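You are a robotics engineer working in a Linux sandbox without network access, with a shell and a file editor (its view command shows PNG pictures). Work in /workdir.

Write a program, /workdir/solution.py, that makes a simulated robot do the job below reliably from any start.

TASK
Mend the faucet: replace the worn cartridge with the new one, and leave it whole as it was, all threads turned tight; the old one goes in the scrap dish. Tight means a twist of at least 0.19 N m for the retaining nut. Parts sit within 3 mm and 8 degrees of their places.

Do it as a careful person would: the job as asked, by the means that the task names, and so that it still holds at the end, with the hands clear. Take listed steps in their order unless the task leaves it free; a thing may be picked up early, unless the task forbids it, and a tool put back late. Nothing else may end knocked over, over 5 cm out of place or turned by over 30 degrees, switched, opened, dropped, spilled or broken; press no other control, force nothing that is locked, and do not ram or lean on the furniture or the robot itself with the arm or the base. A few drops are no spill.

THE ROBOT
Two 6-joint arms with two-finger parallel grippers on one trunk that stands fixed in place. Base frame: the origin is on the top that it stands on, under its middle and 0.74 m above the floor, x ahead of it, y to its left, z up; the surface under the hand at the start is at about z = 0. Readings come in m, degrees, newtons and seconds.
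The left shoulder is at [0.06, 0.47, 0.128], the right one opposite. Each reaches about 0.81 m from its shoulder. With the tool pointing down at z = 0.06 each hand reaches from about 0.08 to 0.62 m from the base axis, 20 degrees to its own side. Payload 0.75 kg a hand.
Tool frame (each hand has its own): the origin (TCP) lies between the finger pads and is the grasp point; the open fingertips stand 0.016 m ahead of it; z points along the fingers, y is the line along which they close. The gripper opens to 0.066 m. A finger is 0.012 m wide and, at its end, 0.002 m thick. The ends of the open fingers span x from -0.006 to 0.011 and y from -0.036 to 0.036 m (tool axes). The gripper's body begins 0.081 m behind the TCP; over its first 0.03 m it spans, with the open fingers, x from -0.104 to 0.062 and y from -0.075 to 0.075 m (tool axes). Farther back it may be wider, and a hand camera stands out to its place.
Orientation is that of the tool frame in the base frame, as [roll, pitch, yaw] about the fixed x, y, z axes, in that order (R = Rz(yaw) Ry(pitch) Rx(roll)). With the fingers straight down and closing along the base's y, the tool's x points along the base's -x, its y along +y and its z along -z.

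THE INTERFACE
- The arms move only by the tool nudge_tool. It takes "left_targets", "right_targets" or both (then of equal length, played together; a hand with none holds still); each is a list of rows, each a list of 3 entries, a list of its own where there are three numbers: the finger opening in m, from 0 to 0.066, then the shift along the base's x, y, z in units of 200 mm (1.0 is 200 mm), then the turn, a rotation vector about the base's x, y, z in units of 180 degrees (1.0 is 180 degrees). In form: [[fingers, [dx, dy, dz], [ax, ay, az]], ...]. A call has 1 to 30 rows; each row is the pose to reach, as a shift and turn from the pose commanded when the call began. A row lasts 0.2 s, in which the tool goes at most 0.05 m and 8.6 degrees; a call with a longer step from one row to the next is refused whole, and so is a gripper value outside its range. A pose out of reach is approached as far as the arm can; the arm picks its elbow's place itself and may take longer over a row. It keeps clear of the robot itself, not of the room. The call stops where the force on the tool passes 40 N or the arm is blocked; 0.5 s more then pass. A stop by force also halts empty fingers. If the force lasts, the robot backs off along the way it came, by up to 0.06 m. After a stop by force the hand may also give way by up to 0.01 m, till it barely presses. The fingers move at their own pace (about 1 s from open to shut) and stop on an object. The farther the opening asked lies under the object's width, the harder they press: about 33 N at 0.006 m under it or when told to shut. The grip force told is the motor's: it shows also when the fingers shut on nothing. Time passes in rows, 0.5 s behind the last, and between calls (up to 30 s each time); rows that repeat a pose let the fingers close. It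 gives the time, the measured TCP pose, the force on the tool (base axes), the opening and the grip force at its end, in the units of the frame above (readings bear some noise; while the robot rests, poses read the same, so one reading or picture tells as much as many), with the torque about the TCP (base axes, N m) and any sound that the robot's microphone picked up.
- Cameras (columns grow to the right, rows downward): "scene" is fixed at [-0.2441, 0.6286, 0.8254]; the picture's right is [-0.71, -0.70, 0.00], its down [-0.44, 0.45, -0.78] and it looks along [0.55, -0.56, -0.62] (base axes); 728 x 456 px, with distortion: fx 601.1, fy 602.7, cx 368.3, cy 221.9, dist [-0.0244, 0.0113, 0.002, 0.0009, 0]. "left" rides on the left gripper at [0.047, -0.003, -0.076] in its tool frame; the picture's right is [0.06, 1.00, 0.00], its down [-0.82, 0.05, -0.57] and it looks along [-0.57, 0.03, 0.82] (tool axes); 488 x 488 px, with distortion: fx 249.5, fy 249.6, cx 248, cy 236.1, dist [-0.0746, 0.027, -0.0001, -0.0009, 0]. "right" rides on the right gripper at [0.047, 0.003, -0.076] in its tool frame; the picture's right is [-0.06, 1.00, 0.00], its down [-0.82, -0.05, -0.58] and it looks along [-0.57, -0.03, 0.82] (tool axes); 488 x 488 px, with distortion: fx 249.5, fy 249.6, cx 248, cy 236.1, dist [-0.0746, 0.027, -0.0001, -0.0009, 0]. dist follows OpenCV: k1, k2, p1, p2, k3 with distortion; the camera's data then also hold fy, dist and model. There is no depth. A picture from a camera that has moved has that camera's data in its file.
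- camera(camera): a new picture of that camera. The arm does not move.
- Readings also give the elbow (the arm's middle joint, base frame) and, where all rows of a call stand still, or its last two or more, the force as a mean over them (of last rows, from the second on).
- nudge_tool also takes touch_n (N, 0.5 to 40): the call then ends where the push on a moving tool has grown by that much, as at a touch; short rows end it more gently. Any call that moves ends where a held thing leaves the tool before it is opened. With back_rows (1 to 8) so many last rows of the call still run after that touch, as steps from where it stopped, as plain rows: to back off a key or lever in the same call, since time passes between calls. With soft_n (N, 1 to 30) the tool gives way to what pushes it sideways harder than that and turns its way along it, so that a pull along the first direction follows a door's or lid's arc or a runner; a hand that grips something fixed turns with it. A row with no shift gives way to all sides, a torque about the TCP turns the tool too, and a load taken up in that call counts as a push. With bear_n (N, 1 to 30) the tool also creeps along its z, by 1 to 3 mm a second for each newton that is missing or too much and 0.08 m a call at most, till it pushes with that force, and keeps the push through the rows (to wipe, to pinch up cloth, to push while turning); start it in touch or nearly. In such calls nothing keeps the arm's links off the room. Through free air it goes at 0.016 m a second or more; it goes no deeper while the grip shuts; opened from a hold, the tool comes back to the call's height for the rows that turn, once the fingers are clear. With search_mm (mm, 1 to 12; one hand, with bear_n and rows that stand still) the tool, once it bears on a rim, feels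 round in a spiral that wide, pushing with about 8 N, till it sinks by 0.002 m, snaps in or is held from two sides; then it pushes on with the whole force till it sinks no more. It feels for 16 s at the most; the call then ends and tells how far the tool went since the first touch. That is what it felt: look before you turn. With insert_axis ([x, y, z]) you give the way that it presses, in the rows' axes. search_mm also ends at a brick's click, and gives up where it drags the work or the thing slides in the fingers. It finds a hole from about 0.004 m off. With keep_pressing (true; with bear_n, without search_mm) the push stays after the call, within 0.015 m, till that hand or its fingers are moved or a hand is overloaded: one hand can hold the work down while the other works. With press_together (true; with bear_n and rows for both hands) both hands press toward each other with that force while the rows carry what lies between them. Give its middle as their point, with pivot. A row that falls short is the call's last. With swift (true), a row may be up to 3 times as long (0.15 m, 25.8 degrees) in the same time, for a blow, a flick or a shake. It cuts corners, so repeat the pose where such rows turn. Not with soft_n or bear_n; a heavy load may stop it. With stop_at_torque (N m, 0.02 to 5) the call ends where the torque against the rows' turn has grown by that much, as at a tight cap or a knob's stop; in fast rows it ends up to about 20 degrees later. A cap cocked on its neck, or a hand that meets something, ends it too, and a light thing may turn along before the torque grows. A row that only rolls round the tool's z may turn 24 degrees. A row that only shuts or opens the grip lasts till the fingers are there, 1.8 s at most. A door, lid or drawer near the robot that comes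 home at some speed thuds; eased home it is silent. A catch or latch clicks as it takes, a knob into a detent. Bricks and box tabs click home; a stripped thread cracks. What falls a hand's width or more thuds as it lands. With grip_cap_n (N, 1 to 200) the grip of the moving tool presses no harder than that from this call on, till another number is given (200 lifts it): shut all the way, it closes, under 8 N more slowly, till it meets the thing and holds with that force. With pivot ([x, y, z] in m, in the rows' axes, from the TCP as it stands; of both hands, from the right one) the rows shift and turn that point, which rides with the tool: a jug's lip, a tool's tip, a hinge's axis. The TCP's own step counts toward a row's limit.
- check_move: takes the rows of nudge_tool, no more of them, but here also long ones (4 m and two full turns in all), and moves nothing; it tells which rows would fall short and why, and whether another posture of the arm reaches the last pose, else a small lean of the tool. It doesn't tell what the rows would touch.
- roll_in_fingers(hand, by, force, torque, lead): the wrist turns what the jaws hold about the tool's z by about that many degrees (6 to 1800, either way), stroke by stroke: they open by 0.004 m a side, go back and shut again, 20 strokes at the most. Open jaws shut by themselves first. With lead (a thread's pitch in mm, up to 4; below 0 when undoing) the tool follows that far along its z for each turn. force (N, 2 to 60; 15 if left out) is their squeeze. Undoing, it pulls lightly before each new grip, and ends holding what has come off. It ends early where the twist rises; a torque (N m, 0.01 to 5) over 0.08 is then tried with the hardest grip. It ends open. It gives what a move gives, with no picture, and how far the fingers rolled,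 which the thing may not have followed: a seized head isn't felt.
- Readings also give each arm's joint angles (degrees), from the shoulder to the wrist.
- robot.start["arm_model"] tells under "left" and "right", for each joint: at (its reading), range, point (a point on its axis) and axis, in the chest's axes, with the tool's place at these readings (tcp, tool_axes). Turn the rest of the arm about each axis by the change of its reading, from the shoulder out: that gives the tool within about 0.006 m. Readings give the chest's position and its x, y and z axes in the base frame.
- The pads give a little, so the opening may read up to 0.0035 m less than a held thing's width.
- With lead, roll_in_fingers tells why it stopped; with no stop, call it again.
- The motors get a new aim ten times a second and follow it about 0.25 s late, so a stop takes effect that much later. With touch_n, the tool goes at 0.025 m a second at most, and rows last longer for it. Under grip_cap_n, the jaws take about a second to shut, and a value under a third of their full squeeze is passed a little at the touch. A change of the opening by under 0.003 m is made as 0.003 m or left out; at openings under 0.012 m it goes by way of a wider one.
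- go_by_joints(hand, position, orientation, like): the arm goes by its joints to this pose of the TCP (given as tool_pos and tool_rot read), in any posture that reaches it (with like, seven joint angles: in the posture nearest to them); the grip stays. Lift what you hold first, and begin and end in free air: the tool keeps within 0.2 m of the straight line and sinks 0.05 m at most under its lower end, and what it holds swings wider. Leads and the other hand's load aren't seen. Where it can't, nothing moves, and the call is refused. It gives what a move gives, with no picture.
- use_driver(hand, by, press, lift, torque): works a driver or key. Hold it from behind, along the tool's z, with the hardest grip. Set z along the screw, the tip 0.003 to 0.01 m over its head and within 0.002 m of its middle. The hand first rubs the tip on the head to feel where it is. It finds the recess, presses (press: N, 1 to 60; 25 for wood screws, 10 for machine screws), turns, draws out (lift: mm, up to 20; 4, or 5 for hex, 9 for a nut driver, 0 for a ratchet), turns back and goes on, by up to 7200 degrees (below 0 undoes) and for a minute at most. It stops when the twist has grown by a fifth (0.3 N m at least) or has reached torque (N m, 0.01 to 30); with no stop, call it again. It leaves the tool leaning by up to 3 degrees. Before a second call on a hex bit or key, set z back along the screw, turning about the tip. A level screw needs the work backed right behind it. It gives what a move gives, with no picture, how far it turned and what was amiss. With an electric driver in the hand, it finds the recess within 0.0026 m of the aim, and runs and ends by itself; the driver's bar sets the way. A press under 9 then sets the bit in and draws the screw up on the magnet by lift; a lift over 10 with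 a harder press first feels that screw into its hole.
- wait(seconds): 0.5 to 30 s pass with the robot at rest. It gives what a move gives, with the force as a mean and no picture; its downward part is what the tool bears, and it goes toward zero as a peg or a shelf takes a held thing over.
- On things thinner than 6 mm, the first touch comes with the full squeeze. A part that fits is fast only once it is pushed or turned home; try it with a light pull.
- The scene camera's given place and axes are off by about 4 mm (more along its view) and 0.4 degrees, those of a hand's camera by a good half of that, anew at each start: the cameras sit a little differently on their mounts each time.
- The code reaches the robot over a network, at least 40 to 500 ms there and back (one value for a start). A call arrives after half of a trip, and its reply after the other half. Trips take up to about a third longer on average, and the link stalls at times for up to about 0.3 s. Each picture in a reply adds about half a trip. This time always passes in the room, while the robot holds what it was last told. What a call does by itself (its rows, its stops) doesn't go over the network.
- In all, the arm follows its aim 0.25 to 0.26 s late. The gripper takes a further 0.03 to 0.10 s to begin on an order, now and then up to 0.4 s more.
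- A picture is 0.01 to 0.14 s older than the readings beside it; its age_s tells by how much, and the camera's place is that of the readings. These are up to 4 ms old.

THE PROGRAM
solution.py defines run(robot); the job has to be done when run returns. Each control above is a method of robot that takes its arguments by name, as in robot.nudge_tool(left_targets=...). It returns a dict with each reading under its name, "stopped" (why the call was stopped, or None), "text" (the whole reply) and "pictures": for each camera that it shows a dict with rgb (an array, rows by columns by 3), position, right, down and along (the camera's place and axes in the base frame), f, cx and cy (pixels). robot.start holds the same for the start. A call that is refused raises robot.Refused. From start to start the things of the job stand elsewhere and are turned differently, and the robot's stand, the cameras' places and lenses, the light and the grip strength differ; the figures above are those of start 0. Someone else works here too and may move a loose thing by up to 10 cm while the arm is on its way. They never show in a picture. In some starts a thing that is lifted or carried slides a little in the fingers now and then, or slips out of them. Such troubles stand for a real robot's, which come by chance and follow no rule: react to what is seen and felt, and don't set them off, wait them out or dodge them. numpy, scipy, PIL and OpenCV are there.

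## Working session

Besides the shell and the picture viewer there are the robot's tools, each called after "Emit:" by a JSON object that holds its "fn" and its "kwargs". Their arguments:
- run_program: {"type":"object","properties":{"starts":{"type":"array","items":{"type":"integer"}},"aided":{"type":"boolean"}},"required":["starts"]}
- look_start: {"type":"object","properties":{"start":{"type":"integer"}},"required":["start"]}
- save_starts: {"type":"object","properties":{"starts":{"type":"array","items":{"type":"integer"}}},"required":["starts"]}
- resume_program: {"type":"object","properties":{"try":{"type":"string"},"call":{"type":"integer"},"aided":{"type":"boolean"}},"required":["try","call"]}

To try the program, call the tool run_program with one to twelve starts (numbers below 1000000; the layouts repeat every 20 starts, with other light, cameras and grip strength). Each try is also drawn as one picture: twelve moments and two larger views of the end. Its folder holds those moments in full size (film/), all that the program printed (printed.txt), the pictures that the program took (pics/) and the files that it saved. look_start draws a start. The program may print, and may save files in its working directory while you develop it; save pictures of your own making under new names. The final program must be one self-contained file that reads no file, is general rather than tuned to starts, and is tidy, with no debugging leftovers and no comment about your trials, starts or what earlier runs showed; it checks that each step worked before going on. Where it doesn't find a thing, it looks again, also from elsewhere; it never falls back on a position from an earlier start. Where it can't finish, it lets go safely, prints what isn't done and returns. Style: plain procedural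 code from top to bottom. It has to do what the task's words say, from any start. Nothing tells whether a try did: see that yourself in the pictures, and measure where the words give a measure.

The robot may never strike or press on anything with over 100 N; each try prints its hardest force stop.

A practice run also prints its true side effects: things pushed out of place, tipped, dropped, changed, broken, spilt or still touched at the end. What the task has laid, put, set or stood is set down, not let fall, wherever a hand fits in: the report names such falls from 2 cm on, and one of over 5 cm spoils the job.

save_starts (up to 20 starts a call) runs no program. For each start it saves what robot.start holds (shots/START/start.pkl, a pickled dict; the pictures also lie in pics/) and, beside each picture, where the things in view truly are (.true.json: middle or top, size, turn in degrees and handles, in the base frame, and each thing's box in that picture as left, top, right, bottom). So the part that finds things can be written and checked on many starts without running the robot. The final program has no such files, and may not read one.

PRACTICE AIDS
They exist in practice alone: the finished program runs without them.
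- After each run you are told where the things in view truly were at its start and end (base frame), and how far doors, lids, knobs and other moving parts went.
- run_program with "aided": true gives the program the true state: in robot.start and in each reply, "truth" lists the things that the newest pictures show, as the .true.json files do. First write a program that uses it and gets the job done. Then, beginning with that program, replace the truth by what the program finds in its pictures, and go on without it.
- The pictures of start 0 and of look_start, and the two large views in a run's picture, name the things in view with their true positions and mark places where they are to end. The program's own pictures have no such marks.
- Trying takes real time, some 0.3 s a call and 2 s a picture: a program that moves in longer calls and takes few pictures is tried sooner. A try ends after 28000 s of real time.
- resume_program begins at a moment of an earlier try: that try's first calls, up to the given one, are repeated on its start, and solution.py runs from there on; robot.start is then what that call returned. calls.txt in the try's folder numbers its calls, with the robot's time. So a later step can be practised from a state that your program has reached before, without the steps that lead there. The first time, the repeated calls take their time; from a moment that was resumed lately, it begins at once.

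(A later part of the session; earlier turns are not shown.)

```bash
cd /workdir; ls runs | tail -12; cat runs/064_start300/printed.txt; cat runs/064_start300/calls.txt | tail -80; ls runs/064_start300 runs/064_start300/film; ls runs/064_start300/pics | wc -l
```

```text
063_start172
063_start173
063_start174
063_start175
063_start176
063_start177
064_start300
064_start301
064_start302
064_start303
064_start304
064_start305
Mishap: the handle doesn't stand where it was put.
Mishap: the cartridge slipped in the fingers.
Mishap: the cartridge slipped in the fingers.
Mishap: there is no room to get at the cartridge.
Mishap: there is no room to get at the cartridge.
Mishap: there is no room to take the cartridge.
Mishap: there is no room to take the cartridge.
Mishap: there is no room to get at the cartridge.
Stopped, because the tries with the cartridge keep failing. Not done: put the worn cartridge in the dish, put the cartridge on, put the ring on, put the nut on, put the shroud on, put the handle on.
546 1372.3 s nudge_tool
547 1372.6 s camera
548 1376.6 s nudge_tool
549 1377.0 s camera
550 1389.1 s camera
551 1393.2 s nudge_tool
552 1394.2 s nudge_tool
553 1394.5 s camera
554 1397.2 s nudge_tool
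555 1397.5 s camera
556 1399.4 s nudge_tool
557 1399.7 s camera
558 1402.0 s nudge_tool
559 1403.1 s nudge_tool
560 1403.5 s camera
561 1406.1 s nudge_tool
562 1406.4 s camera
563 1408.6 s nudge_tool
564 1409.0 s camera
565 1411.9 s nudge_tool
566 1412.2 s camera
567 1414.7 s nudge_tool
568 1415.7 s nudge_tool
569 1416.1 s camera
570 1447.3 s nudge_tool
571 1449.0 s nudge_tool
572 1450.0 s nudge_tool
573 1450.4 s camera
574 1451.6 s nudge_tool
575 1456.5 s nudge_tool
576 1456.8 s camera
577 1459.4 s nudge_tool
578 1459.9 s camera
579 1461.7 s nudge_tool
580 1462.0 s camera
581 1464.3 s nudge_tool
582 1465.4 s nudge_tool
583 1465.8 s camera
584 1468.5 s nudge_tool
585 1468.8 s camera
586 1471.0 s nudge_tool
587 1471.4 s camera
588 1474.2 s nudge_tool
589 1474.5 s camera
590 1477.0 s nudge_tool
591 1478.0 s nudge_tool
592 1478.3 s camera
593 1509.8 s nudge_tool
594 1513.8 s nudge_tool
595 1514.1 s camera
596 1516.4 s nudge_tool
597 1517.5 s nudge_tool
598 1517.8 s camera
599 1520.5 s nudge_tool
600 1520.9 s camera
601 1522.7 s nudge_tool
602 1523.0 s camera
603 1525.3 s nudge_tool
604 1526.3 s nudge_tool
605 1526.7 s camera
606 1529.3 s nudge_tool
607 1529.6 s camera
608 1531.9 s nudge_tool
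609 1532.3 s camera
610 1535.1 s nudge_tool
611 1535.4 s camera
612 1537.7 s nudge_tool
613 1538.7 s nudge_tool
614 1539.0 s camera
615 1570.4 s nudge_tool
616 1574.5 s nudge_tool
617 1576.8 s nudge_tool
618 1577.9 s nudge_tool
619 1579.4 s nudge_tool
620 1580.4 s nudge_tool
621 1581.7 s nudge_tool
622 1582.7 s nudge_tool
623 1585.1 s nudge_tool
624 1586.1 s nudge_tool
625 1587.4 s nudge_tool
runs/064_start300:
calls.txt
film
film.png
pics
printed.txt
solution.py

runs/064_start300/film:
00_0s.png
01_45s.png
02_90s.png
03_161s.png
04_251s.png
05_353s.png
06_442s.png
07_628s.png
08_932s.png
09_1148s.png
10_1360s.png
11_1588s.png
416
```

```bash
cd /workdir/dev; cat src/10_base.py src/20_vision.py src/25_things.py
```

```text
"""Replaces the faucet's worn cartridge with the new one.

Each hand first calibrates its arm from its own pictures. The right hand takes the faucet apart
and puts it together again; the left one brings the new cartridge into the right one's reach.
Things are found by matching their edges in the hand cameras' pictures. Lengths are in metres.
"""
import cv2
import numpy as np
from scipy.optimize import least_squares
from scipy.spatial.transform import Rotation

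UP = np.array([0.0, 0.0, 1.0])
JOINTS = [0, 1, 3, 4, 5, 6]                              # the readings that belong to real joints
BAND = np.radians([0.30, 0.48, 0.45, 0.09, 0.12, 0.28])  # how far friction lets each joint trail
GIVE = np.radians([0.30, 0.24, 0.24, 0.0, 0.0, 0.0])     # how far each joint yields to one N m
WRIST = 0.2                                              # from the TCP back to the wrist
REACH = 0.59                                             # from the shoulder to the wrist, at most
ELBOW = 0.085                                            # how far the upper arm may lean toward a side wall
OPEN = 0.066


# ---------------------------------------------------------------- poses: (rotation matrix, place)

def turn(vector):
    return cv2.Rodrigues(np.asarray(vector, float))[0]


def turn_between(new, old):
    return Rotation.from_matrix(new @ old.T).as_rotvec()


def yawed(yaw):
    return turn(UP * np.radians(yaw))


def yaw_of(rot):
    return np.degrees(np.arctan2(rot[1, 0], rot[0, 0]))


def tilt_of(rot):
    return np.degrees(np.arccos(np.clip(rot[2, 2], -1, 1)))


def down(yaw, lean=0.0):
    """Fingers down, the camera looking toward yaw; lean swings the fingers that way."""
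    return yawed(yaw) @ turn([0, -np.radians(lean), 0]) @ np.diag([-1.0, 1.0, -1.0])


def chain(outer, inner):
    return outer[0] @ inner[0], outer[1] + outer[0] @ inner[1]


def undo(pose):
    return pose[0].T, -pose[0].T @ pose[1]


def raised(pose, height):
    return pose[0], pose[1] + UP * height


def square_up(matrix):
    u, _, v = np.linalg.svd(matrix)
    return u @ v


# ---------------------------------------------------------------- the arm's geometry

def read_pose(reply, hand):
    rot = Rotation.from_euler("xyz", reply[hand + "_tool_rot"], degrees=True).as_matrix()
    return rot, np.array(reply[hand + "_tool_pos"], float)


def camera_pose(picture):
    axes = np.array([picture["right"], picture["down"], picture["along"]]).T
    return square_up(axes), np.array(picture["position"], float)


def make_arm(robot, hand):
    """All that is known of one arm and of what it has seen, in its own calibrated frame."""
    start = robot.start
    model, chest = start["arm_model"][hand], np.array(start["chest position"])
    axes = np.array(model["axis"])[JOINTS]
    arm = dict(robot=robot, hand=hand, axes=axes / np.linalg.norm(axes, axis=1, keepdims=True),
               points=np.array(model["point"])[JOINTS] + chest, at=np.radians(model["at"])[JOINTS],
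               limits=np.radians(model["range"])[JOINTS], tcp=np.array(model["tcp"]) + chest,
               tool=square_up(np.array(model["tool_axes"]).T),
               camera=chain(undo(read_pose(start, hand)), camera_pose(start["pictures"][hand])),
               offset=np.zeros(6), mount=np.zeros(6), sag=np.zeros(6), table=0.0,
               opening=OPEN, push=0.0, held=None, stack={}, things={}, shunned=[])
    note(arm, start)
    arm["aim"] = arm["q"] + sag(arm, arm["q"])
    return arm


def forward(arm, q):
    """The tool's pose at these joint angles, and the Jacobian."""
    rot, pos, axes, points = np.eye(3), np.zeros(3), [], []
    for axis, point, angle in zip(arm["axes"], arm["points"], q - arm["at"]):
        axes.append(rot @ axis)
        points.append(rot @ point + pos)
        rot = rot @ turn(axis * angle)
        pos = points[-1] - rot @ point
    tcp = rot @ arm["tcp"] + pos
    return rot @ arm["tool"], tcp, np.vstack([np.cross(axes, tcp - np.array(points)).T, np.array(axes).T])


def inverse(arm, pose, q):
    """Joint angles near q that give the pose, or None."""
    for _ in range(60):
        rot, pos, jacobian = forward(arm, q)
        miss = np.r_[pose[1] - pos, turn_between(pose[0], rot)]
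        if np.abs(miss).max() < 1e-6:
            return q
        step = np.linalg.solve(jacobian.T @ jacobian + 1e-6 * np.eye(6), jacobian.T @ miss)
        q = q + step / max(1.0, np.abs(step).max() / 0.4)
    return None


def stretch(arm, rot, pos):
    """The wrist's distance from the shoulder."""
    return np.linalg.norm(pos - WRIST * rot[..., 2] - arm["points"][1], axis=-1)


def posture(arm, rot, pos):
    """Roughly, the shoulder's two angles and the elbow's angle at a tool pose."""
    way, length = pos - WRIST * rot[:, 2] - arm["points"][1], stretch(arm, rot, pos)
    bend = np.arccos(min(length / 0.606, 1))
    return np.arctan2(way[1], way[0]) * arm["axes"][0][2], np.arccos(way[2] / length) - bend - 0.18, 2 * bend + 0.19


def elbow_out(q):
    """How far the upper arm leans out beside the shoulder."""
    return -0.306 * np.sin(q[0]) * np.sin(q[1])


def within_reach(arm, pose):
    """The pose, with the fingers leaning outward if it is too far off or bends the wrist too much, and inward if it is too near."""
    rot, pos = pose
    side = np.cross(pos - arm["points"][0], UP) / np.hypot(*(pos - arm["points"][0])[:2])
    for _ in range(60):
        q = posture(arm, rot, pos)
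        forearm = turn(arm["axes"][0] * q[0]) @ [np.sin(q[1] + q[2]), 0, np.cos(q[1] + q[2])]
        lean = int(stretch(arm, rot, pos) > REACH + 0.005 or forearm @ rot[:, 2] < -0.37) - int(q[1] < 0 and elbow_out(q) > ELBOW)
        if not lean:
            break
        rot = turn(side * 0.015 * lean) @ rot
    return rot, pos


def leeway(arm, q):
    """How far the joints are from the ends of their ranges."""
    return -1.0 if q is None else (np.ptp(arm["limits"], axis=1) / 2 - abs(q - arm["offset"] - arm["limits"].mean(1))).min()


def solve(arm, pose):
    """The true joint angles for a pose, with the elbow up and the wrist bent down, or None."""
    q = np.r_[posture(arm, *pose), 0.0, 0.0, 0.0]
    rot, _, jacobian = forward(arm, q)
    (x, y, z), axes = rot.T @ pose[0][:, 2], rot.T @ jacobian[3:]
    q[3:5] = np.arctan2(y * axes[1, 4], x * axes[1, 4]) * axes[2, 3], np.arctan2(np.hypot(x, y), z)
    q[5] = np.radians(yaw_of(forward(arm, q)[0].T @ pose[0])) * axes[2, 5]
    q = inverse(arm, pose, q)
    return q if leeway(arm, q) > 0.15 and q[4] > 0.25 else None


def note(arm, reply):
    """Keeps a reply; the pose in it is read more finely than the joints."""
    q = np.radians(reply[arm["hand"] + "_joint angles"])[JOINTS]
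    exact = inverse(arm, read_pose(reply, arm["hand"]), q)
    arm["reply"], arm["q"] = reply, q if exact is None else exact
    return reply


def reading(arm, name):
    return arm["reply"][arm["hand"] + "_" + name]


def joints(arm):
    return arm["q"] + arm["offset"]


def tool(arm):
    return forward(arm, joints(arm))[:2]


# ---------------------------------------------------------------- moving

def sag(arm, q):
    """How far the command has to lead the joints to bear the arm's weight."""
    reach = np.hypot(*(forward(arm, q)[1] - arm["points"][0])[:2])
    return arm["sag"] + np.radians([0, -0.65 - 3.5 * (reach - 0.33), -0.45, 0, 0, 0])


def play(arm, path, free=True, push=0.0, hold=0, **options):
    """Runs through true joint angles, each led by its friction, pushing down with push newtons.

    In free air, what the joints still miss corrects the sag. Tells whether the path was run whole;
    a stop that wasn't asked for is a mishap, and so is the loss of what the hand holds.
    """
    if min(leeway(arm, q) for q in path) < min(0.06, leeway(arm, joints(arm)) - 0.02):
        raise RuntimeError("a place is out of the %s arm's reach" % arm["hand"])
    for first in range(0, len(path), 27):
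        part = [q - arm["offset"] for q in path[first:first + 27]]
        start, (rot0, pos0, jacobian), rows = arm["q"], forward(arm, arm["aim"]), []
        leads = BAND * np.clip(np.gradient([start] + part, axis=0)[1:] * len(part) / np.radians(0.1), -1, 1)
        for q, lead, force in zip(part, leads, np.linspace(arm["push"], push, len(part) + 1)[1:]):
            aim = q + sag(arm, q) + lead - GIVE * jacobian[2] * force
            rot, pos, _ = forward(arm, aim)
            rows.append(np.r_[(pos - pos0) / 0.2, turn_between(rot, rot0) / np.pi])
        lead_in = int(max(np.linalg.norm(rows[0][:3]) / 0.23, np.linalg.norm(rows[0][3:]) / 0.045))
        rows = [rows[0] * (i + 1) / (lead_in + 1) for i in range(lead_in)] + rows + rows[-1:] * hold
        targets = [[arm["opening"], row[:3].tolist(), row[3:].tolist()] for row in rows]
        reply = note(arm, arm["robot"].nudge_tool(**{arm["hand"] + "_targets": targets}, **options))
        stop, short = reply["stopped"], "out of reach" in reply["text"]
        arm["aim"], arm["push"] = (arm["q"] + sag(arm, arm["q"]), 0.0) if stop or short else (aim, push)
        if arm["held"] and reading(arm, "width") < arm["width"] - 0.003:
            raise RuntimeError("the %s slipped in the fingers" % arm["held"])
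        if stop and options:
            return False
        if stop or free and np.linalg.norm(forward(arm, arm["q"])[1] - forward(arm, q)[1]) > 0.025:
            raise RuntimeError("the %s arm was stopped (%s)" % (arm["hand"], stop or "it falls short"))
        if free and not short:
            went, slack = arm["q"] - start, aim - arm["q"] - sag(arm, arm["q"])
            slid = (went * lead > 0) & (abs(went) > np.radians(0.15))
            change = np.where(slid, 0.4 * (slack - lead), 0.7 * (slack - np.clip(slack, -BAND, BAND)))
            lag = arm["sag"] + np.clip(change, -0.015, 0.015)
            arm["sag"] = np.clip(lag, -0.02, 0.02)
            arm["aim"] = aim - lag + arm["sag"]
    return True


def move(arm, pose, step=0.02, free=True):
    """Moves the tool along a straight line, step metres a row."""
    rot0, pos0 = tool(arm)
    spin = turn_between(pose[0], rot0)
    count = int(max(np.linalg.norm(pose[1] - pos0) / step, np.linalg.norm(spin) / np.radians(6))) + 1
    path = [joints(arm)]
    while len(path) <= count and path[-1] is not None:
        part = len(path) / count
        path.append(inverse(arm, within_reach(arm, (turn(spin * part) @ rot0, pos0 + (pose[1] - pos0) * part)), path[-1]))
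    play(arm, path[1:], free)


def sweep(arm, start, end):
    """Evenly spaced joint angles from start to end, near enough to each other for rows."""
    if end is None:
        raise RuntimeError("a place is out of the %s arm's reach" % arm["hand"])
    poses = [forward(arm, q) for q in np.linspace(start, end, 9)]
    pace = max(max(np.linalg.norm(b[1] - a[1]) / 0.03, np.linalg.norm(turn_between(b[0], a[0])) / np.radians(7))
               for a, b in zip(poses, poses[1:]))
    return list(np.linspace(start, end, int(8 * pace) + 2)[1:])


def settle(arm, pose, within=0.0008):
    """Works the tool onto a nearby pose; joints that would only stick are left alone."""
    weight = np.array([1, 1, 0.5, 0.05, 0.05, 0.05])
    for _ in range(5):
        q = joints(arm)
        rot, pos, jacobian = forward(arm, q)
        miss = np.r_[pose[1] - pos, turn_between(pose[0], rot)]
        if np.linalg.norm(miss[:2]) < within and abs(miss[2]) < 2 * within and np.linalg.norm(miss[3:]) < 20 * within:
            return
        if np.linalg.norm(miss[:3]) > 0.012:
            raise RuntimeError("something is in the %s hand's way" % arm["hand"])
        loose = abs(np.linalg.solve(jacobian, miss)) > np.radians([0.2, 0.3, 0.35, 0, 0, 0.4])
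        q[loose] += np.linalg.lstsq(jacobian[:, loose] * weight[:, None], miss * weight, rcond=None)[0]
        play(arm, [q], hold=1)


def fingers(arm, opening):
    """Opens or shuts the fingers and tells their width."""
    arm["opening"] = opening
    note(arm, arm["robot"].nudge_tool(**{arm["hand"] + "_targets": [[opening, [0, 0, 0], [0, 0, 0]]] * 3}))
    return reading(arm, "width")


# ---------------------------------------------------------------- pictures and calibration

def look(arm):
    picture = arm["robot"].camera(camera=arm["hand"])["pictures"][arm["hand"]]
    exact = inverse(arm, chain(camera_pose(picture), undo(arm["camera"])), arm["q"])
    view = dict(rgb=picture["rgb"], edges={}, mask=1, q=arm["q"] if exact is None else exact,
                dist=np.array(picture.get("dist", np.zeros(5)), float),
                lens=np.array([[picture["f"], 0, picture["cx"]], [0, picture.get("fy", picture["f"]), picture["cy"]], [0, 0, 1]]))
    view["rot"], view["pos"] = true_camera(arm, view["q"])
    return view


def true_camera(arm, q):
    rot, pos = arm["camera"]
    return chain(forward(arm, q + arm["offset"]), (rot @ turn(arm["mount"][:3]), pos + arm["mount"][3:]))


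def project(view, points):
    local = (points - view["pos"]) @ view["rot"]
    k1, k2, p1, p2, k3 = view["dist"]
    depth = np.maximum(local[..., 2], 1e-3)
    x, y = local[..., 0] / depth, local[..., 1] / depth
    r = np.minimum(x * x + y * y, 3.0)
    gain = 1 + r * (k1 + r * (k2 + r * k3))
    flat = np.stack([x * gain + 2 * p1 * x * y + p2 * (r + 2 * x * x), y * gain + 2 * p2 * x * y + p1 * (r + 2 * y * y)], -1)
    return flat * view["lens"].diagonal()[:2] + view["lens"][:2, 2]


def camera_rays(view, pixels):
    pixels = np.asarray(pixels, float).reshape(-1, 1, 2)
    flat = cv2.undistortPointsIter(pixels, view["lens"], view["dist"], None, None, (3, 20, 1e-8)).reshape(-1, 2)
    rays = np.c_[flat, np.ones(len(flat))]
    return rays / np.linalg.norm(rays, axis=1, keepdims=True)


def match_views(views):
    """Pairs of rays that show the same spot: first view, second view, first ray, second ray."""
    bright = np.median([view["rgb"].max(2) for view in views], 0)
    no_fingers = cv2.erode((bright > 0.45 * np.percentile(bright, 75)).astype(np.uint8), np.ones((9, 9)))
    sift = cv2.SIFT_create(2000, contrastThreshold=0.01, enable_precise_upscale=True)
    found, pairs = [], []
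    for view in views:
        spots, codes = sift.detectAndCompute(cv2.cvtColor(view["rgb"], cv2.COLOR_RGB2GRAY), no_fingers)
        found.append((camera_rays(view, [spot.pt for spot in spots]), np.sqrt(codes / codes.sum(1, keepdims=True))))
    for i, (rays_a, codes_a) in enumerate(found):
        for j, (rays_b, codes_b) in enumerate(found[:i]):
            gap = np.sqrt(np.maximum(2 - 2 * codes_a @ codes_b.T, 0))
            best, two = gap.argmin(1), np.partition(gap, 1, axis=1)
            a = np.flatnonzero((two[:, 0] < 0.75 * two[:, 1]) & (gap.argmin(0)[best] == np.arange(len(best))))
            pairs.append(np.c_[np.full(len(a), i), np.full(len(a), j), rays_a[a], rays_b[best[a]]])
    pairs = np.vstack(pairs)
    return pairs[:, 0].astype(int), pairs[:, 1].astype(int), pairs[:, 2:5], pairs[:, 5:]


def calibrate(arm, views):
    """Fits the joints' offsets, the camera's mount and the table's height to overlapping views."""
< truncated lines 333-338 >
... b = np.einsum("nij,nj->ni", rot[first], rays_a), np.einsum("nij,nj->ni", rot[second], rays_b)
        base = pos[second] - pos[first]
        plane_a, plane_b = np.cross(base, a), np.cross(base, b)
        across = (plane_a * b).sum(1) / np.sqrt((plane_a ** 2).sum(1) + (plane_b ** 2).sum(1))
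        spot = pos[first] + a * (x[11] - pos[first, 2:]) / np.minimum(a[:, 2:], -0.05) - pos[second]
        along = (np.cross(b, spot) * plane_b).sum(1) / np.linalg.norm(spot, axis=1) / np.linalg.norm(plane_b, axis=1)
        return 250 * across, 180 * along, np.maximum(a[:, 2], b[:, 2]) < -0.5

    spread = np.r_[np.radians([0.7, 0.7, 4, 0.7, 4, 0.25, 0.25, 0.25]), 0.002, 0.002, 0.002, 0.01]
    x = np.zeros(12)
    for scale, flat in [(4, 0), (2, 0), (1, 0), (0.5, 0), (0.4, 4), (0.4, 2), (0.4, 1), (0.3, 0.6), (0.3, 0.4), (0.3, 0.4)]:
        across, along, steep = misses(x)
        weight = 1 / (1 + (across / scale) ** 2 / 4)
        on_table = steep * weight / (1 + (along / flat) ** 2 / 4) / flat if flat else 0 * weight

        def cost(y):
            across, along, _ = misses(y * spread)
            return np.r_[across * weight / scale / 2, along * on_table / 2, y]

        x = least_squares(cost, x / spread, max_nfev=4).x * spread
    across, along, steep = misses(x)
    for view in views:
        view["rot"], view["pos"] = true_camera(arm, view["q"])
    return int((abs(across) < 0.7).sum()), int((steep & (abs(across) < 0.7) & (abs(along) < 0.8)).sum())


# ---------------------------------------------------------------- finding things by their edges

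def circle(radius, z, count=48):
    """Samples of an edge, in each row a point, the edge's direction and how far it lies aside as a round side's outline."""
    a = np.arange(count) * 2 * np.pi / count
    return np.c_[radius * np.cos(a), radius * np.sin(a), np.full(count, z), -np.sin(a), np.cos(a), 0 * a, 0 * a]


def stroke(start, end, count=6, aside=0.0):
    way = np.subtract(end, start)
    return np.c_[start + np.outer((np.arange(count) + 0.5) / count, way), np.tile([*way / np.linalg.norm(way), aside], (count, 1))]


def outline(radius, foot, top, count):
    return np.vstack([stroke([0, 0, foot], [0, 0, top], count, side * radius) for side in (1, -1)])


def rectangle(x, y, z, count=6):
    corners = np.array([[x, y, z], [-x, y, z], [-x, -y, z], [x, -y, z]])
    return np.vstack([stroke(corners[i - 1], corners[i], count) for i in range(4)])


def shifted(model, x, y, z):
    return model + [x, y, z, 0, 0, 0, 0]


def edges(view, blur):
    """Edge strength against its surroundings, as a vector of twice the edge's angle."""
    if blur not in view["edges"]:
        image = cv2.GaussianBlur(np.sqrt(view["rgb"].astype(np.float32) + 6), (0, 0), blur)
        gx, gy = cv2.Sobel(image, -1, 1, 0), cv2.Sobel(image, -1, 0, 1)
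        twice = np.dstack([(gy * gy - gx * gx).sum(2), -2 * (gx * gy).sum(2)])
        strength = np.sqrt(np.linalg.norm(twice, axis=2)) + 1e-6
        view["edges"][blur] = twice * (view["mask"] / strength / (cv2.GaussianBlur(strength, (0, 0), 2 * blur + 1) + 1.0 / blur))[..., None]
    return view["edges"][blur]


def agreement(views, model, rots, places, blur):
    """How well the model's edges lie on the pictures' edges, for many poses at once."""
    middles = model[:, :3] @ np.swapaxes(rots, -1, -2) + places[:, None]
    points, ways, total = middles, model[:, 3:6] @ np.swapaxes(rots, -1, -2), 0
    for view in views:
        if model[:, 6].any():
            aside = np.cross(ways, middles - view["pos"])
            points = middles + aside * model[:, 6:] / np.linalg.norm(aside, axis=2, keepdims=True)
        pixels = project(view, points)
        dx, dy = np.moveaxis(project(view, points + 0.0005 * ways) - pixels, -1, 0)
        seen = cv2.remap(edges(view, blur), pixels.astype(np.float32), None, cv2.INTER_LINEAR)
        total = total + ((seen[..., 0] * (dx * dx - dy * dy) + seen[..., 1] * 2 * dx * dy) / (dx * dx + dy * dy + 1e-9)).mean(1)
    return total / len(views)


def fit(views, model, pose, spread, axes=np.eye(3)):
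    """The best pose near the given one, and its score. spread: the likely shift along and turn about the axes."""
    rng = np.random.default_rng(0)
    mean, shape = np.zeros(6), np.eye(6)
    for blur in (2.0, 2.0, 1.2, 1.2, 0.7, 0.7, 0.7, 0.7):
        draws = mean + rng.normal(size=(300, 6)) @ shape
        steps = draws * spread
        rots = Rotation.from_rotvec(steps[:, 3:] @ axes.T).as_matrix() @ pose[0]
        places = pose[1] + steps[:, :3] @ axes.T
        scores = agreement(views, model, rots, places, blur)
        best = np.argsort(0.004 * (draws ** 2 * (np.array(spread) > 0)).sum(1) - scores)[:20]
        mean, shape = draws[best].mean(0), 1.2 * np.linalg.cholesky(np.cov(draws[best].T) + 1e-4 * np.eye(6)).T
    return (rots[best[0]], places[best[0]]), scores[best[0]]


def grid(middle, half, step):
    across = np.arange(-half, half + step / 2, step)
    return np.array([[x, y, 0] for x in across for y in across]) + middle


def scan(views, model, places, step, yaws, tilted=np.eye(3), loose=False):
    """The best pose so tilted among these places and yaws, and its score; if loose, any height and tilt near them."""
    rots = [yawed(yaw) @ tilted for yaw in yaws]
    scores = np.array([np.concatenate([agreement(views, model, rot, some, 400 * step)
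                                       for some in np.array_split(places, len(places) // 1000 + 1)]) for rot in rots])
    spread, found = [step / 2, step / 2, step * loose, 0.1 * loose, 0.1 * loose, np.radians(np.ptp(yaws[:2])) / 2], []
    for _ in range(4):
        i, j = np.unravel_index(scores.argmax(), scores.shape)
        found.append(fit(views, model, (rots[i], places[j]), spread))
        scores[max(i - 1, 0):i + 2, np.linalg.norm(places - places[j], axis=1) < 2.5 * step] = -1
    return max(found, key=lambda pair: pair[1])


# ---------------------------------------------------------------- the things, each from the middle of its foot

# The faucet's parts from the bottom up, and the height at which each one sits.
SEATS = {"cartridge": 0.105, "ring": 0.145, "nut": 0.123, "shroud": 0.126, "handle": 0.169}
THREAD = 0.0046      # how much higher the nut sits on the start of its thread
BLOCK = 0.0305       # the height of the block that the faucet stands on
DISH = 0.004         # the height of the dish's floor
SOCKET = np.vstack([circle(0.0215, 0.128), circle(0.018, 0.128)])
NECK = np.vstack([circle(0.012, 0.0596, 32), rectangle(0.0057, 0.0037, 0.0843)])
EDGES = {
    "faucet": shifted(rectangle(0.1193, 0.0644, BLOCK, 12), -0.05, 0, 0),
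    "dish": rectangle(0.0637, 0.0535, 0.027, 10),
    "card": np.vstack([stroke([-0.2115, y, z], [0.2115, y, z], 14) for y, z in [(-0.097, 0), (0.047, 0.265)]]
                      + [stroke([x, -0.097, 0], [x, 0.047, 0.265], 10) for x in (-0.2115, 0.2115)]),
    "cartridge": np.vstack([circle(0.0175, 0.0402), circle(0.0122, 0.041, 24), NECK]),
    "ring": np.vstack([circle(0.0194, 0.008), circle(0.0125, 0.0075, 32)]),
    "nut": np.vstack([circle(0.0255, 0.0325), circle(0.0127, 0.032, 32)]),
    "shroud": np.vstack([circle(0.0288, 0.0337), circle(0.0135, 0.032, 32)]),
    "handle": np.vstack([circle(0.013, 0.028), circle(0.0158, 0.0245, 16),
                         stroke([-0.0725, 0.008, 0.0358], [-0.0725, -0.008, 0.0358])]
                        + [stroke([-0.02, y, 0.0268], [-0.0725, y, 0.0358], 14) for y in (0.008, -0.008)]
                        + [shifted(circle(0.002, 0.0282, 8), 0, y, 0) for y in (0.00295, -0.00295)])}

LEANING = -28        # the tilt of a part that leans on something, or of the handle on its lever's tip
STEEP = 78           # the ring's tilt when it stands against something
SIDEWAYS = 84        # the handle's tilt when its lever lies on edge
ON_EDGE = [98, -98]  # how it is then turned round its own axis

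# The edges of parts that lean, lie or stand on their heads, by their tilt.
WHOLE_CARTRIDGE = np.vstack([circle(0.0175, 0, 16), circle(0.0175, 0.04, 24), circle(0.012, 0.0596, 16), outline(0.0175, 0, 0.04, 16),
                             outline(0.012, 0.041, 0.0596, 8), outline(0.0055, 0.062, 0.084, 8)])
TILTED = {
    **{(name, tilt): EDGES[name] for name in SEATS for tilt in (0, LEANING)},
    ("cartridge", LEANING): WHOLE_CARTRIDGE,
    ("cartridge", 90): WHOLE_CARTRIDGE,
    ("ring", STEEP): np.vstack([EDGES["ring"], circle(0.0194, 0)]),
    ("nut", 90): np.vstack([circle(0.025, 0, 32), circle(0.025, 0.0325, 32), outline(0.025, 0, 0.0325, 16)]),
    ("nut", 180): np.vstack([circle(0.0255, 0), circle(0.0222, 0, 32), circle(0.0127, 0.031, 24)]),
    ("shroud", 90): np.vstack([circle(0.0295, 0, 32), circle(0.0295, 0.033, 32), outline(0.0295, 0, 0.033, 16)]),
    ("shroud", 180): np.vstack([circle(0.029, 0), circle(0.0135, 0.032, 32)]),
    ("handle", SIDEWAYS): np.vstack(
        [circle(0.0152, 0, 24), circle(0.0158, 0.025, 24), outline(0.0155, 0, 0.025, 8), outline(0.009, 0, 0.025, 8)]
        + [stroke([-0.02, y, z], [-0.0725, y, z + 0.009], 10) for y in (0.008, -0.008) for z in (0.023, 0.026)]),
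    ("handle", 173): np.vstack(
        [circle(0.0152, 0), rectangle(0.0068, 0.0045, 0, 4), stroke([-0.072, 0.008, 0.0307], [-0.072, -0.008, 0.0307])]
        + [stroke([-0.02, y, 0.0204], [-0.072, y, 0.0307], 14) for y in (0.008, -0.008)])}

FIXED = ("table", "robot", "side walls")

# The room that things take, as upright rounded boxes: x, y, half length, half width, rounding, top.
BOXES = {
    "table": [[0, 0, 1, 1, 0, 0]],
    "robot": [[0, 0, 0, 0, 0.03, 1], [0, 0, 0, 0, 0.06, 0.1]]
             + [[0.06, y, 0, 0, radius, top] for y in (0.47, -0.47) for radius, top in [(0.125, 0.08), (0.1, 0.15)]],
    "side walls": [[0, -0.7, 1, 0.1, 0, 1], [0, 0.7, 1, 0.1, 0, 1]],
    "wall behind the card": [[0.51, 0, 0.4, 1, 0, 1]],
    "faucet": [[-0.05, 0, 0.12, 0.065, 0, BLOCK], [0, 0, 0, 0, 0.027, 0.129], [-0.08, 0, 0.06, 0, 0.012, 0.125]],
    "dish": [[0.063 * s, 0, 0, 0.055, 0.003, 0.028] for s in (1, -1)] + [[0, 0.053 * s, 0.065, 0, 0.003, 0.028] for s in (1, -1)],
    "card": [[0, 0.012 * i, 0.212, 0.097 - 0.012 * i, 0, 0.0442 * (i + 1)] for i in range(6)],
    "scrap": [[0, 0, 0, 0, 0.03, 0.09]],
    "spare": [[0, 0, 0, 0, 0.021, 0.084]],
    "cartridge": [[0, 0, 0, 0, 0.021, 0.04], [0, 0, 0, 0, 0.012, 0.084]],
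    "ring": [[0, 0, 0, 0, 0.02, 0.008]],
    "nut": [[0, 0, 0, 0, 0.026, 0.033]],
    "shroud": [[0, 0, 0, 0, 0.03, 0.034]],
    "handle": [[0, 0, 0, 0, 0.016, 0.028], [-0.035, 0, 0, 0, 0.016, 0.034], [-0.062, 0, 0, 0, 0.016, 0.039]]}

# The room that half a hand takes, as balls in the tool frame: x, y, z, radius, share of the opening in y.
BALLS = np.array([[0.002, 0.003, 0.008, 0.009, 0.5], [0, 0.008, -0.015, 0.018, 0.5], [0, 0.012, -0.045, 0.028, 0.5],
                  [0, 0.055, -0.083, 0.025, 0], [0, 0, -0.085, 0.03, 0], [0.047, 0, -0.08, 0.016, 0],
                  [-0.06, 0, -0.12, 0.03, 0], [-0.098, 0, -0.11, 0.03, 0], [0, 0, -0.13, 0.045, 0], [0, 0, -0.19, 0.045, 0]])

# The tool's leans against a part, the handiest first, and the tilt at which each one can put the part down.
LEANS = {35: 0, 55: 0, 0: 0, -35: 0, 70: 20, 75: 90, -75: -90, 90: 90, -90: -90, 110: 90, -110: -90, -125: -90, 145: 90,
         180: 180, 160: 180, -160: 180}
ANY_WAY = [180, 150, 210, 120, 240, 90, 270, 60, 300, 30, 330, 0]
PADS = 0.006         # how far ahead of the TCP the pads hold a part


def grips(height, opening, width, yaws=ANY_WAY, leans=None):
    """Ways to take a part at a height on its axis: the tool's pose in its frame, the fingers' opening, their width when shut."""
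    return [dict(pose=(down(yaw, lean), UP * height - PADS * down(yaw, lean)[:, 2]), lean=lean, straight=not leans,
                 opening=opening, width=width) for lean in leans or [0] for yaw in yaws]


# Straight grips are for taking parts off and putting them on, slanted ones for fetching them and standing them up.
STRAIGHT = {"handle": grips(0.014, 0.055, 0.028, [180, 0]), "shroud": grips(0.017, OPEN, 0.0572), "nut": grips(0.017, OPEN, 0.0496),
            "ring": grips(0.0118, 0.06, 0.038), "cartridge": grips(0.074, 0.04, 0.007, [180, 0])}
SLANTED = {"handle": grips(0.014, 0.055, 0.028, [180, 0], [35, 55, 0, -35, 180, 160, -160])
           + grips(0.008, 0.055, 0.026, ON_EDGE, [70, 90, -90, 110, -110])
           + grips(0.012, 0.055, 0.028, [0], [-125]) + grips(0.012, 0.055, 0.028, [180], [145]),
           "shroud": grips(0.017, OPEN, 0.0572, leans=LEANS), "nut": grips(0.017, OPEN, 0.0496, leans=LEANS),
           "ring": grips(0.0118, 0.06, 0.038, leans=LEANS),
           "cartridge": grips(0.057, 0.055, 0.0226, leans=LEANS) + grips(0.009, 0.06, 0.034, leans=[75, -75, 90, -90, 110, -110])}


def edges_of(name, rot):
    """The edges of a thing that is turned like this, without those of its underside."""
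    tilts = [tilt for part, tilt in TILTED if part == name]
    model = TILTED[name, min(tilts, key=lambda tilt: abs(abs(tilt) - tilt_of(rot)))] if tilts else EDGES[name]
    return model[model[:, :2] @ rot[2, :2] > -0.008] if tilt_of(rot) > 45 else model


def upright(pose):
    return tilt_of(pose[0]) < 10


def foot_height(name, tilt):
    """How high the middle of a tilted part's foot is over what the part rests on."""
    radius, height = {"cartridge": (0.0175, 0), "handle": (0.014, 0.028)}.get(name, BOXES[name][0][4:])
    return radius * abs(np.sin(np.radians(tilt))) + height * max(-np.cos(np.radians(tilt)), 0)


def in_dish(arm, places):
    rot, pos = arm["things"]["dish"]
    return (abs((places - pos) @ rot)[..., :2] < [0.06, 0.05]).all(-1)


def ground(arm, places):
    """How high over the table a part rests at these places."""
    rot, pos = arm["things"]["faucet"]
    return BLOCK * (abs((places - pos) @ rot + [0.05, 0, 0])[..., :2] < [0.12, 0.065]).all(-1) + DISH * in_dish(arm, places)


def off_axis(arm, place):
    """How far a place is from the faucet's axis."""
    return np.linalg.norm((place - arm["things"]["faucet"][1])[:2])


def seat(arm, name):
    """Where a part sits on the faucet, or is to be put on it."""
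    return raised(arm["things"]["faucet"], arm["stack"].get(name, SEATS[name] + THREAD * (name == "nut")))


def pose_of(arm, name):
    return seat(arm, name) if name in arm["stack"] else arm["things"][name]


def faucet_top(arm):
    """The edges that show on top of the faucet as it now stands: those of the topmost part, and all."""
    if not arm["stack"]:
        return SOCKET, SOCKET
    name, height = list(arm["stack"].items())[-1]
    own = shifted(EDGES[name], 0, 0, height)
    return own, own if name in ("cartridge", "handle") else np.vstack([own, shifted(NECK, 0, 0, SEATS["cartridge"])])


def top_of(arm, name):
    """How high a thing reaches; for the faucet, with the parts that are on it."""
    own = pose_of(arm, name)[1][2] + max(box[5] for box in BOXES[name])
    return max([own] + [top_of(arm, part) for part in arm["stack"] if name == "faucet"])
```

```bash
cd /workdir/dev; cat src/30_travel.py src/35_seeing.py
```

```text
# ---------------------------------------------------------------- keeping clear

MARGIN = 0.02        # the gap that is kept where there is room for it
TIGHT = -0.005       # the least gap there may be; the balls are by that much bigger than the hand


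def distance(arm, points, names, floor=-1.0, discs=0.0):
    """How far points, or level discs around them, are from the named things, as far as these are taller than floor."""
    least = np.ones(points.shape[:-1])
    for name in names:
        rot, pos = pose_of(arm, name)
        local = (points - pos) @ rot
        for x, y, length, width, rounding, top in BOXES[name]:
            if top > floor:
                aside = np.linalg.norm(np.maximum(abs(local[..., :2] - [x, y]) - [length, width], 0), axis=-1) - rounding - discs
                beyond = np.maximum(local[..., 2] - top, -local[..., 2] * (name in SEATS))
                least = np.minimum(least, np.hypot(np.maximum(aside, 0), np.maximum(beyond, 0)))
    return least


def clearance(arm, poses, skip=(), floor=-1.0, opening=None):
    """For each tool pose, the least gap from the forearm, the hand and its load to what is taller than floor and isn't in skip."""
    half = BALLS[:, :3] + np.outer(BALLS[:, 4], [0, max(arm["opening"] if opening is None else opening, reading(arm, "width")), 0])
    points, balls, discs = np.vstack([half, half * [1, -1, 1]]), np.tile(BALLS[:, 3], (len(poses), 2)), np.zeros(2 * len(half))
    rots, places = map(np.array, zip(*poses))
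    if arm["held"]:
        rot, pos = arm["in hand"]
        rims = np.array([[x, y, z, radius] for x, y, _, _, radius, top in BOXES[arm["held"]] for z in (0, top)])
        dips = np.outer(np.linalg.norm((rots @ rot)[:, :2, 2], axis=1), rims[:, 3])
        points, balls, discs = np.vstack([points, rims[:, :3] @ rot.T + pos]), np.c_[balls, dips], np.r_[discs, rims[:, 3]]
    wrists, half_way = places - WRIST * rots[..., 2], np.minimum(stretch(arm, rots, places) / 2, 0.3)
    elbows = (wrists + arm["points"][1]) / 2 + np.outer(np.sqrt(0.303 ** 2 - half_way ** 2), UP)
    points = np.hstack([points @ np.swapaxes(rots, 1, 2) + places[:, None], np.linspace(wrists, elbows, 7, axis=1)[:, 1:5]])
    gaps = distance(arm, points, {*arm["things"], *arm["stack"]} - set(skip), floor, np.pad(discs, (0, 4)))
    return (gaps - np.pad(balls, [(0, 0), (0, 4)], constant_values=0.028)).min(1)


def room(arm, pose, skip=(), floor=-1.0, opening=None):
    """The least gap at a tool pose; -1 where the arm can't take the pose."""
    gap = min(clearance(arm, [pose], skip, floor, opening)[0], 2 * (ELBOW - elbow_out(posture(arm, *pose))))
    q = solve(arm, pose) if gap > TIGHT and stretch(arm, *pose) < REACH else None
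    return -1.0 if q is None else min(gap, 0.05 * (np.pi - abs(q[5])))


def route(arm, pose):
    """The lowest safe way across to over a pose, as the tool pose to rise to and joint angles, or None."""
    here, plans = tool(arm), []
    for height in max(here[1][2], pose[1][2]) + np.arange(0, 0.3, 0.015):
        over_here, over_there = [within_reach(arm, (rot, np.r_[pos[:2], height])) for rot, pos in (here, pose)]
        start, end = inverse(arm, over_here, joints(arm)), solve(arm, over_there)
        if height > 0.36 or start is None or end is None:
            break
        for corner in ((start + end) / 2, np.r_[start[:5], end[5]], np.r_[end[:5], start[5]]):
            path = sweep(arm, start, corner) + sweep(arm, corner, end)
            gap = clearance(arm, [forward(arm, q)[:2] for q in [start] + path]).min()
            plans.append((min(gap, 3 * (ELBOW + 0.009 - max(map(elbow_out, path))), MARGIN), -len(plans), over_here, path))
        if max(plans)[0] == MARGIN:
            break
    if plans and max(plans)[0] > min(0.003, clearance(arm, [here], floor=0.5)[0] - 0.003):
        return max(plans)[2:]


def travel(arm, pose):
    """Takes the tool to a pose: straight up, across, and straight down; by way of an open place if there is no direct way."""
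    stops = (own_side(arm, 0.3, y, z, 30, 0) for z in (0.16, 0.22, 0.28) for y in (-0.25, -0.4))
    detours = ([stop] for stop in stops if room(arm, stop) > MARGIN and route(arm, stop)
               and route(dict(arm, q=solve(arm, stop) - arm["offset"]), pose))
    for goal in ([] if route(arm, pose) else next(detours, [])) + [pose]:
        over_here, path = route(arm, goal) or (None, None)
        if not path:
            raise RuntimeError("the %s hand finds no free way" % arm["hand"])
        if over_here[1][2] > tool(arm)[1][2] + 0.004:
            move(arm, over_here)
        play(arm, path)
        if over_here[1][2] > goal[1][2] + 0.004:
            move(arm, goal)


def roomiest(options, gap, enough, what):
    """The first option whose gap is enough, or else the one with the widest gap."""
    best, widest = None, TIGHT
    for option in options:
        width = gap(option)
        if width > widest:
            best, widest = option, width
        if width >= enough:
            break
    if best is None:
        raise RuntimeError("there is no room " + what)
    return best


def bearing(arm, pos):
    """The direction from the shoulder to a place."""
    return np.degrees(np.arctan2(*(pos - arm["points"][0])[1::-1]))


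def own_side(arm, x, y, z, yaw, lean):
    """A pose given for the right hand, mirrored if it is the left one's."""
    side = -np.sign(arm["points"][0][1])
    return down(side * yaw, lean), np.array([x, side * y, z])


# ---------------------------------------------------------------- keeping track of the things

HOME = (0.30, -0.42, 0.28, 0, 0)
SURVEY = [(0.28, -0.38, 0.27, -30, -10), (0.26, -0.27, 0.27, 20, 0), (0.30, -0.18, 0.27, 0, 0),
          (0.27, -0.06, 0.26, 10, 10), (0.18, -0.06, 0.26, 60, -10), (0.19, -0.14, 0.26, 90, 10),
          (0.30, -0.10, 0.26, 140, -10), (0.34, -0.27, 0.25, 100, -15), (0.30, -0.31, 0.16, 50, 0),
          (0.26, -0.33, 0.15, -10, -5)]

# How each thing is searched for: the grid's step, the turns from its last yaw, and the score that counts as seen.
SEARCH = {"faucet": (0.008, np.arange(-180, 180, 6), 0.35), "dish": (0.008, np.arange(-90, 90, 10), 0.4),
          "card": (0.01, np.arange(-30, 31, 3), 0.25), "cartridge": (0.003, np.arange(-75, 90, 30), 0.42),
          "ring": (0.004, np.zeros(1), 0.5), "nut": (0.004, np.zeros(1), 0.5), "shroud": (0.004, np.zeros(1), 0.5),
          "handle": (0.004, np.arange(-180, 180, 8), 0.45)}
CLEAR = 0.55         # the score at which a lost part counts as found


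def swing(arm, pose):
    """Goes by the joints to a pose, high over everything."""
    play(arm, sweep(arm, joints(arm), solve(arm, pose)))


def survey(arm):
    """Looks over the arm's half of the table and calibrates the arm on what it sees."""
    views = []
    for place in SURVEY:
        swing(arm, own_side(arm, *place))
        views.append(look(arm))
    if calibrate(arm, views)[0] < 100:
        raise RuntimeError("the %s camera sees too little to calibrate its arm" % arm["hand"])
    for name in FIXED:
        arm["things"][name] = np.eye(3), UP * arm["table"]
    return views


def spot(arm, views, name, near, half, yaw=-90):
    """The likeliest pose and score of an upright thing around a place."""
    step, turns, _ = SEARCH[name]
    model = np.vstack([EDGES[name][::2], faucet_top(arm)[1][::6]]) if name == "faucet" else EDGES[name][::2]
    return scan(views, model, grid([near[0], near[1], arm["table"]], half, step), step, yaw + turns)


def only_red(view):
    """A copy of a view in which only the edges of red things count."""
    r, g, b = cv2.split(cv2.blur(view["rgb"].astype(np.float32), (3, 3)))
    return dict(view, edges={}, mask=cv2.dilate(np.uint8((r + b > 2.8 * g + 8) & (b > 0.58 * g)), np.ones((7, 7))))


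def spot_loose(arm, views, name, near, half):
    """The likeliest pose and score of a part that may stand, lean, lie or be perched on something, anywhere around a place."""
    step, turns, _ = SEARCH[name]
    places, found = grid([near[0], near[1], arm["table"]], half, step), [((np.eye(3), near), 0.0)]
    places[:, 2] += ground(arm, places)
    places = places[distance(arm, places + UP * 0.01, arm["things"].keys() - {name}) > 0.004]
    may_lean = (distance(arm, places + UP * 0.01, ("dish", "faucet")) < 0.035) | (name == "handle")
    perches = [grid(seat(arm, name)[1] + UP * height, 0.016, step) for height in np.arange(-step, 0.04, step)]
    if name == "ring":
        views = [only_red(view) for view in views]
        perches += [grid(pose[1] + UP * 0.033, 0.024, step) for other, pose in arm["things"].items() if other in ("nut", "shroud")]
    perches = [perch for perch in perches if np.linalg.norm((perch.mean(0) - near)[:2]) < 1.5 * half]
    for tilt, spin in [(tilt, spin) for part, tilt in TILTED if part == name for spin in (ON_EDGE if tilt == SIDEWAYS else [0])]:
        feet = places[may_lean | (tilt != LEANING)] + UP * foot_height(name, tilt)
        feet = np.vstack([feet] + perches * (tilt < 45))
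        for place in arm["shunned"] * (tilt != 0):
            feet = feet[np.linalg.norm((feet - place)[:, :2], axis=1) > 0.02]
        if len(feet):
            tilted, yaws = turn([0, np.radians(tilt), 0]) @ yawed(spin), np.arange(0, 360, 10) if tilt % 180 else turns
            pose, score = scan(views, edges_of(name, tilted)[::2], feet, step, yaws, tilted, tilt in (LEANING, STEEP))
            if tilt != LEANING or 14 < tilt_of(pose[0]) < 50:
                found.append((pose, score * (0.85 if tilt == LEANING else 1)))
    return max(found, key=lambda pair: pair[1])


def sight(arm, name, views, spread):
    """Corrects a thing's pose from close views, its height too if there are several; tells whether it is there."""
    pose = arm["things"][name]
    own = model = edges_of(name, pose[0])
    twist, enough = np.radians(np.ptp(SEARCH[name][1][:2])) / 2 * spread / 0.004, SEARCH[name][2]
    if name == "faucet":
        pose = fit(views, model, pose, [spread, spread, 0, 0, 0, 5 * spread])[0][0], pose[1]
        (own, model), twist = faucet_top(arm), 0
    elif not upright(pose):
        twist, enough, spread = 20 * spread, 0.35, spread + 0.002
    pose, _ = fit(views, model, pose, [spread, spread, spread * (len(views) > 1), 0, 0, twist])
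    there = agreement(views, own, pose[0], pose[1][None], 0.7)[0] >= enough
    if there:
        arm["things"][name] = pose
    elif not upright(pose):
        arm["shunned"].append(pose[1])
    return there


def look_from(arm, viewpoints):
    """A view from each viewpoint, which is a list of poses: from the first of them that the hand can get to."""
    views = [look(arm)]
    for poses in viewpoints:
        pose = next((pose for pose in poses if room(arm, pose) > MARGIN and route(arm, pose)), None)
        if pose:
            travel(arm, pose)
            views.append(look(arm))
    return views[1:] or views


def best_views(views, place):
    """The three views that show a place nearest to their middle, over the fingers."""
    return sorted(views, key=lambda view: np.linalg.norm(project(view, place) - view["lens"][:2, 2] * [1, 0.75]))[:3]


def note_part(arm, name, pose):
    """Notes where a part has been found: on its seat, or loose."""
    if upright(pose) and off_axis(arm, pose[1]) < 0.004 and abs(pose[1][2] - seat(arm, name)[1][2]) < 0.01:
        arm["stack"][name] = seat(arm, name)[1][2] - arm["things"]["faucet"][1][2]
        arm["things"].pop(name, None)
    else:
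        arm["stack"].pop(name, None)
        arm["things"][name] = pose


def search(arm, name, wide, least=0.0):
    """Looks for a thing that isn't at its place: from several sides around it, or over the arm's half of the table.

    Tells the score of its likeliest pose, and notes that pose if the score is no less than least.
    """
    (rot, place), middle = pose_of(arm, name), np.array([0.3, 0.4 * arm["points"][0][1], 0.0])
    if wide:
        views = look_from(arm, [[own_side(arm, *viewpoint)] for viewpoint in SURVEY[:8]])
    else:
        aims = [(place + share * (middle - place)) * [1, 1, 0] for share in np.arange(0, 1.1, 0.2)]
        views = look_from(arm, [[within_reach(arm, (down(yaw), aim + yawed(yaw) @ [-0.05, 0, 0.28])) for aim in aims]
                                for yaw in bearing(arm, place) + np.array([70, -10, -100])])
    if name not in SEATS:
        arm["things"][name], score = spot(arm, views, name, *((middle, 0.4) if wide else (place, 0.16)), yaw_of(rot))
        return score
    if off_axis(arm, place) < 0.08:
        faucet = arm["things"]["faucet"]
        arm["things"]["faucet"] = spot(arm, views, "faucet", faucet[1], 0.04, yaw_of(faucet[0]))[0]
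    if wide:
        tiles = [tile for tile in grid(middle, 0.32, 0.16) if tile[0] < 0.6]
        pose, score = max((spot_loose(arm, best_views(views, tile), name, tile, 0.08) for tile in tiles), key=lambda pair: pair[1])
    else:
        pose, score = spot_loose(arm, views, name, place, 0.2)
    if score < CLEAR and not wide:
        return search(arm, name, wide=True)
    if score >= least:
        note_part(arm, name, pose)
    return score


def visit(arm, name, viewpoint):
    """Goes to the pose that viewpoint() gives and finds the thing from there, searching where it has moved."""
    for searches in range(3):
        if searches:
            search(arm, name, wide=searches > 1)
        travel(arm, viewpoint())
        view = look(arm)
        if sight(arm, name, [view], 0.004):
            return view
    raise RuntimeError("the %s isn't found" % name)
```

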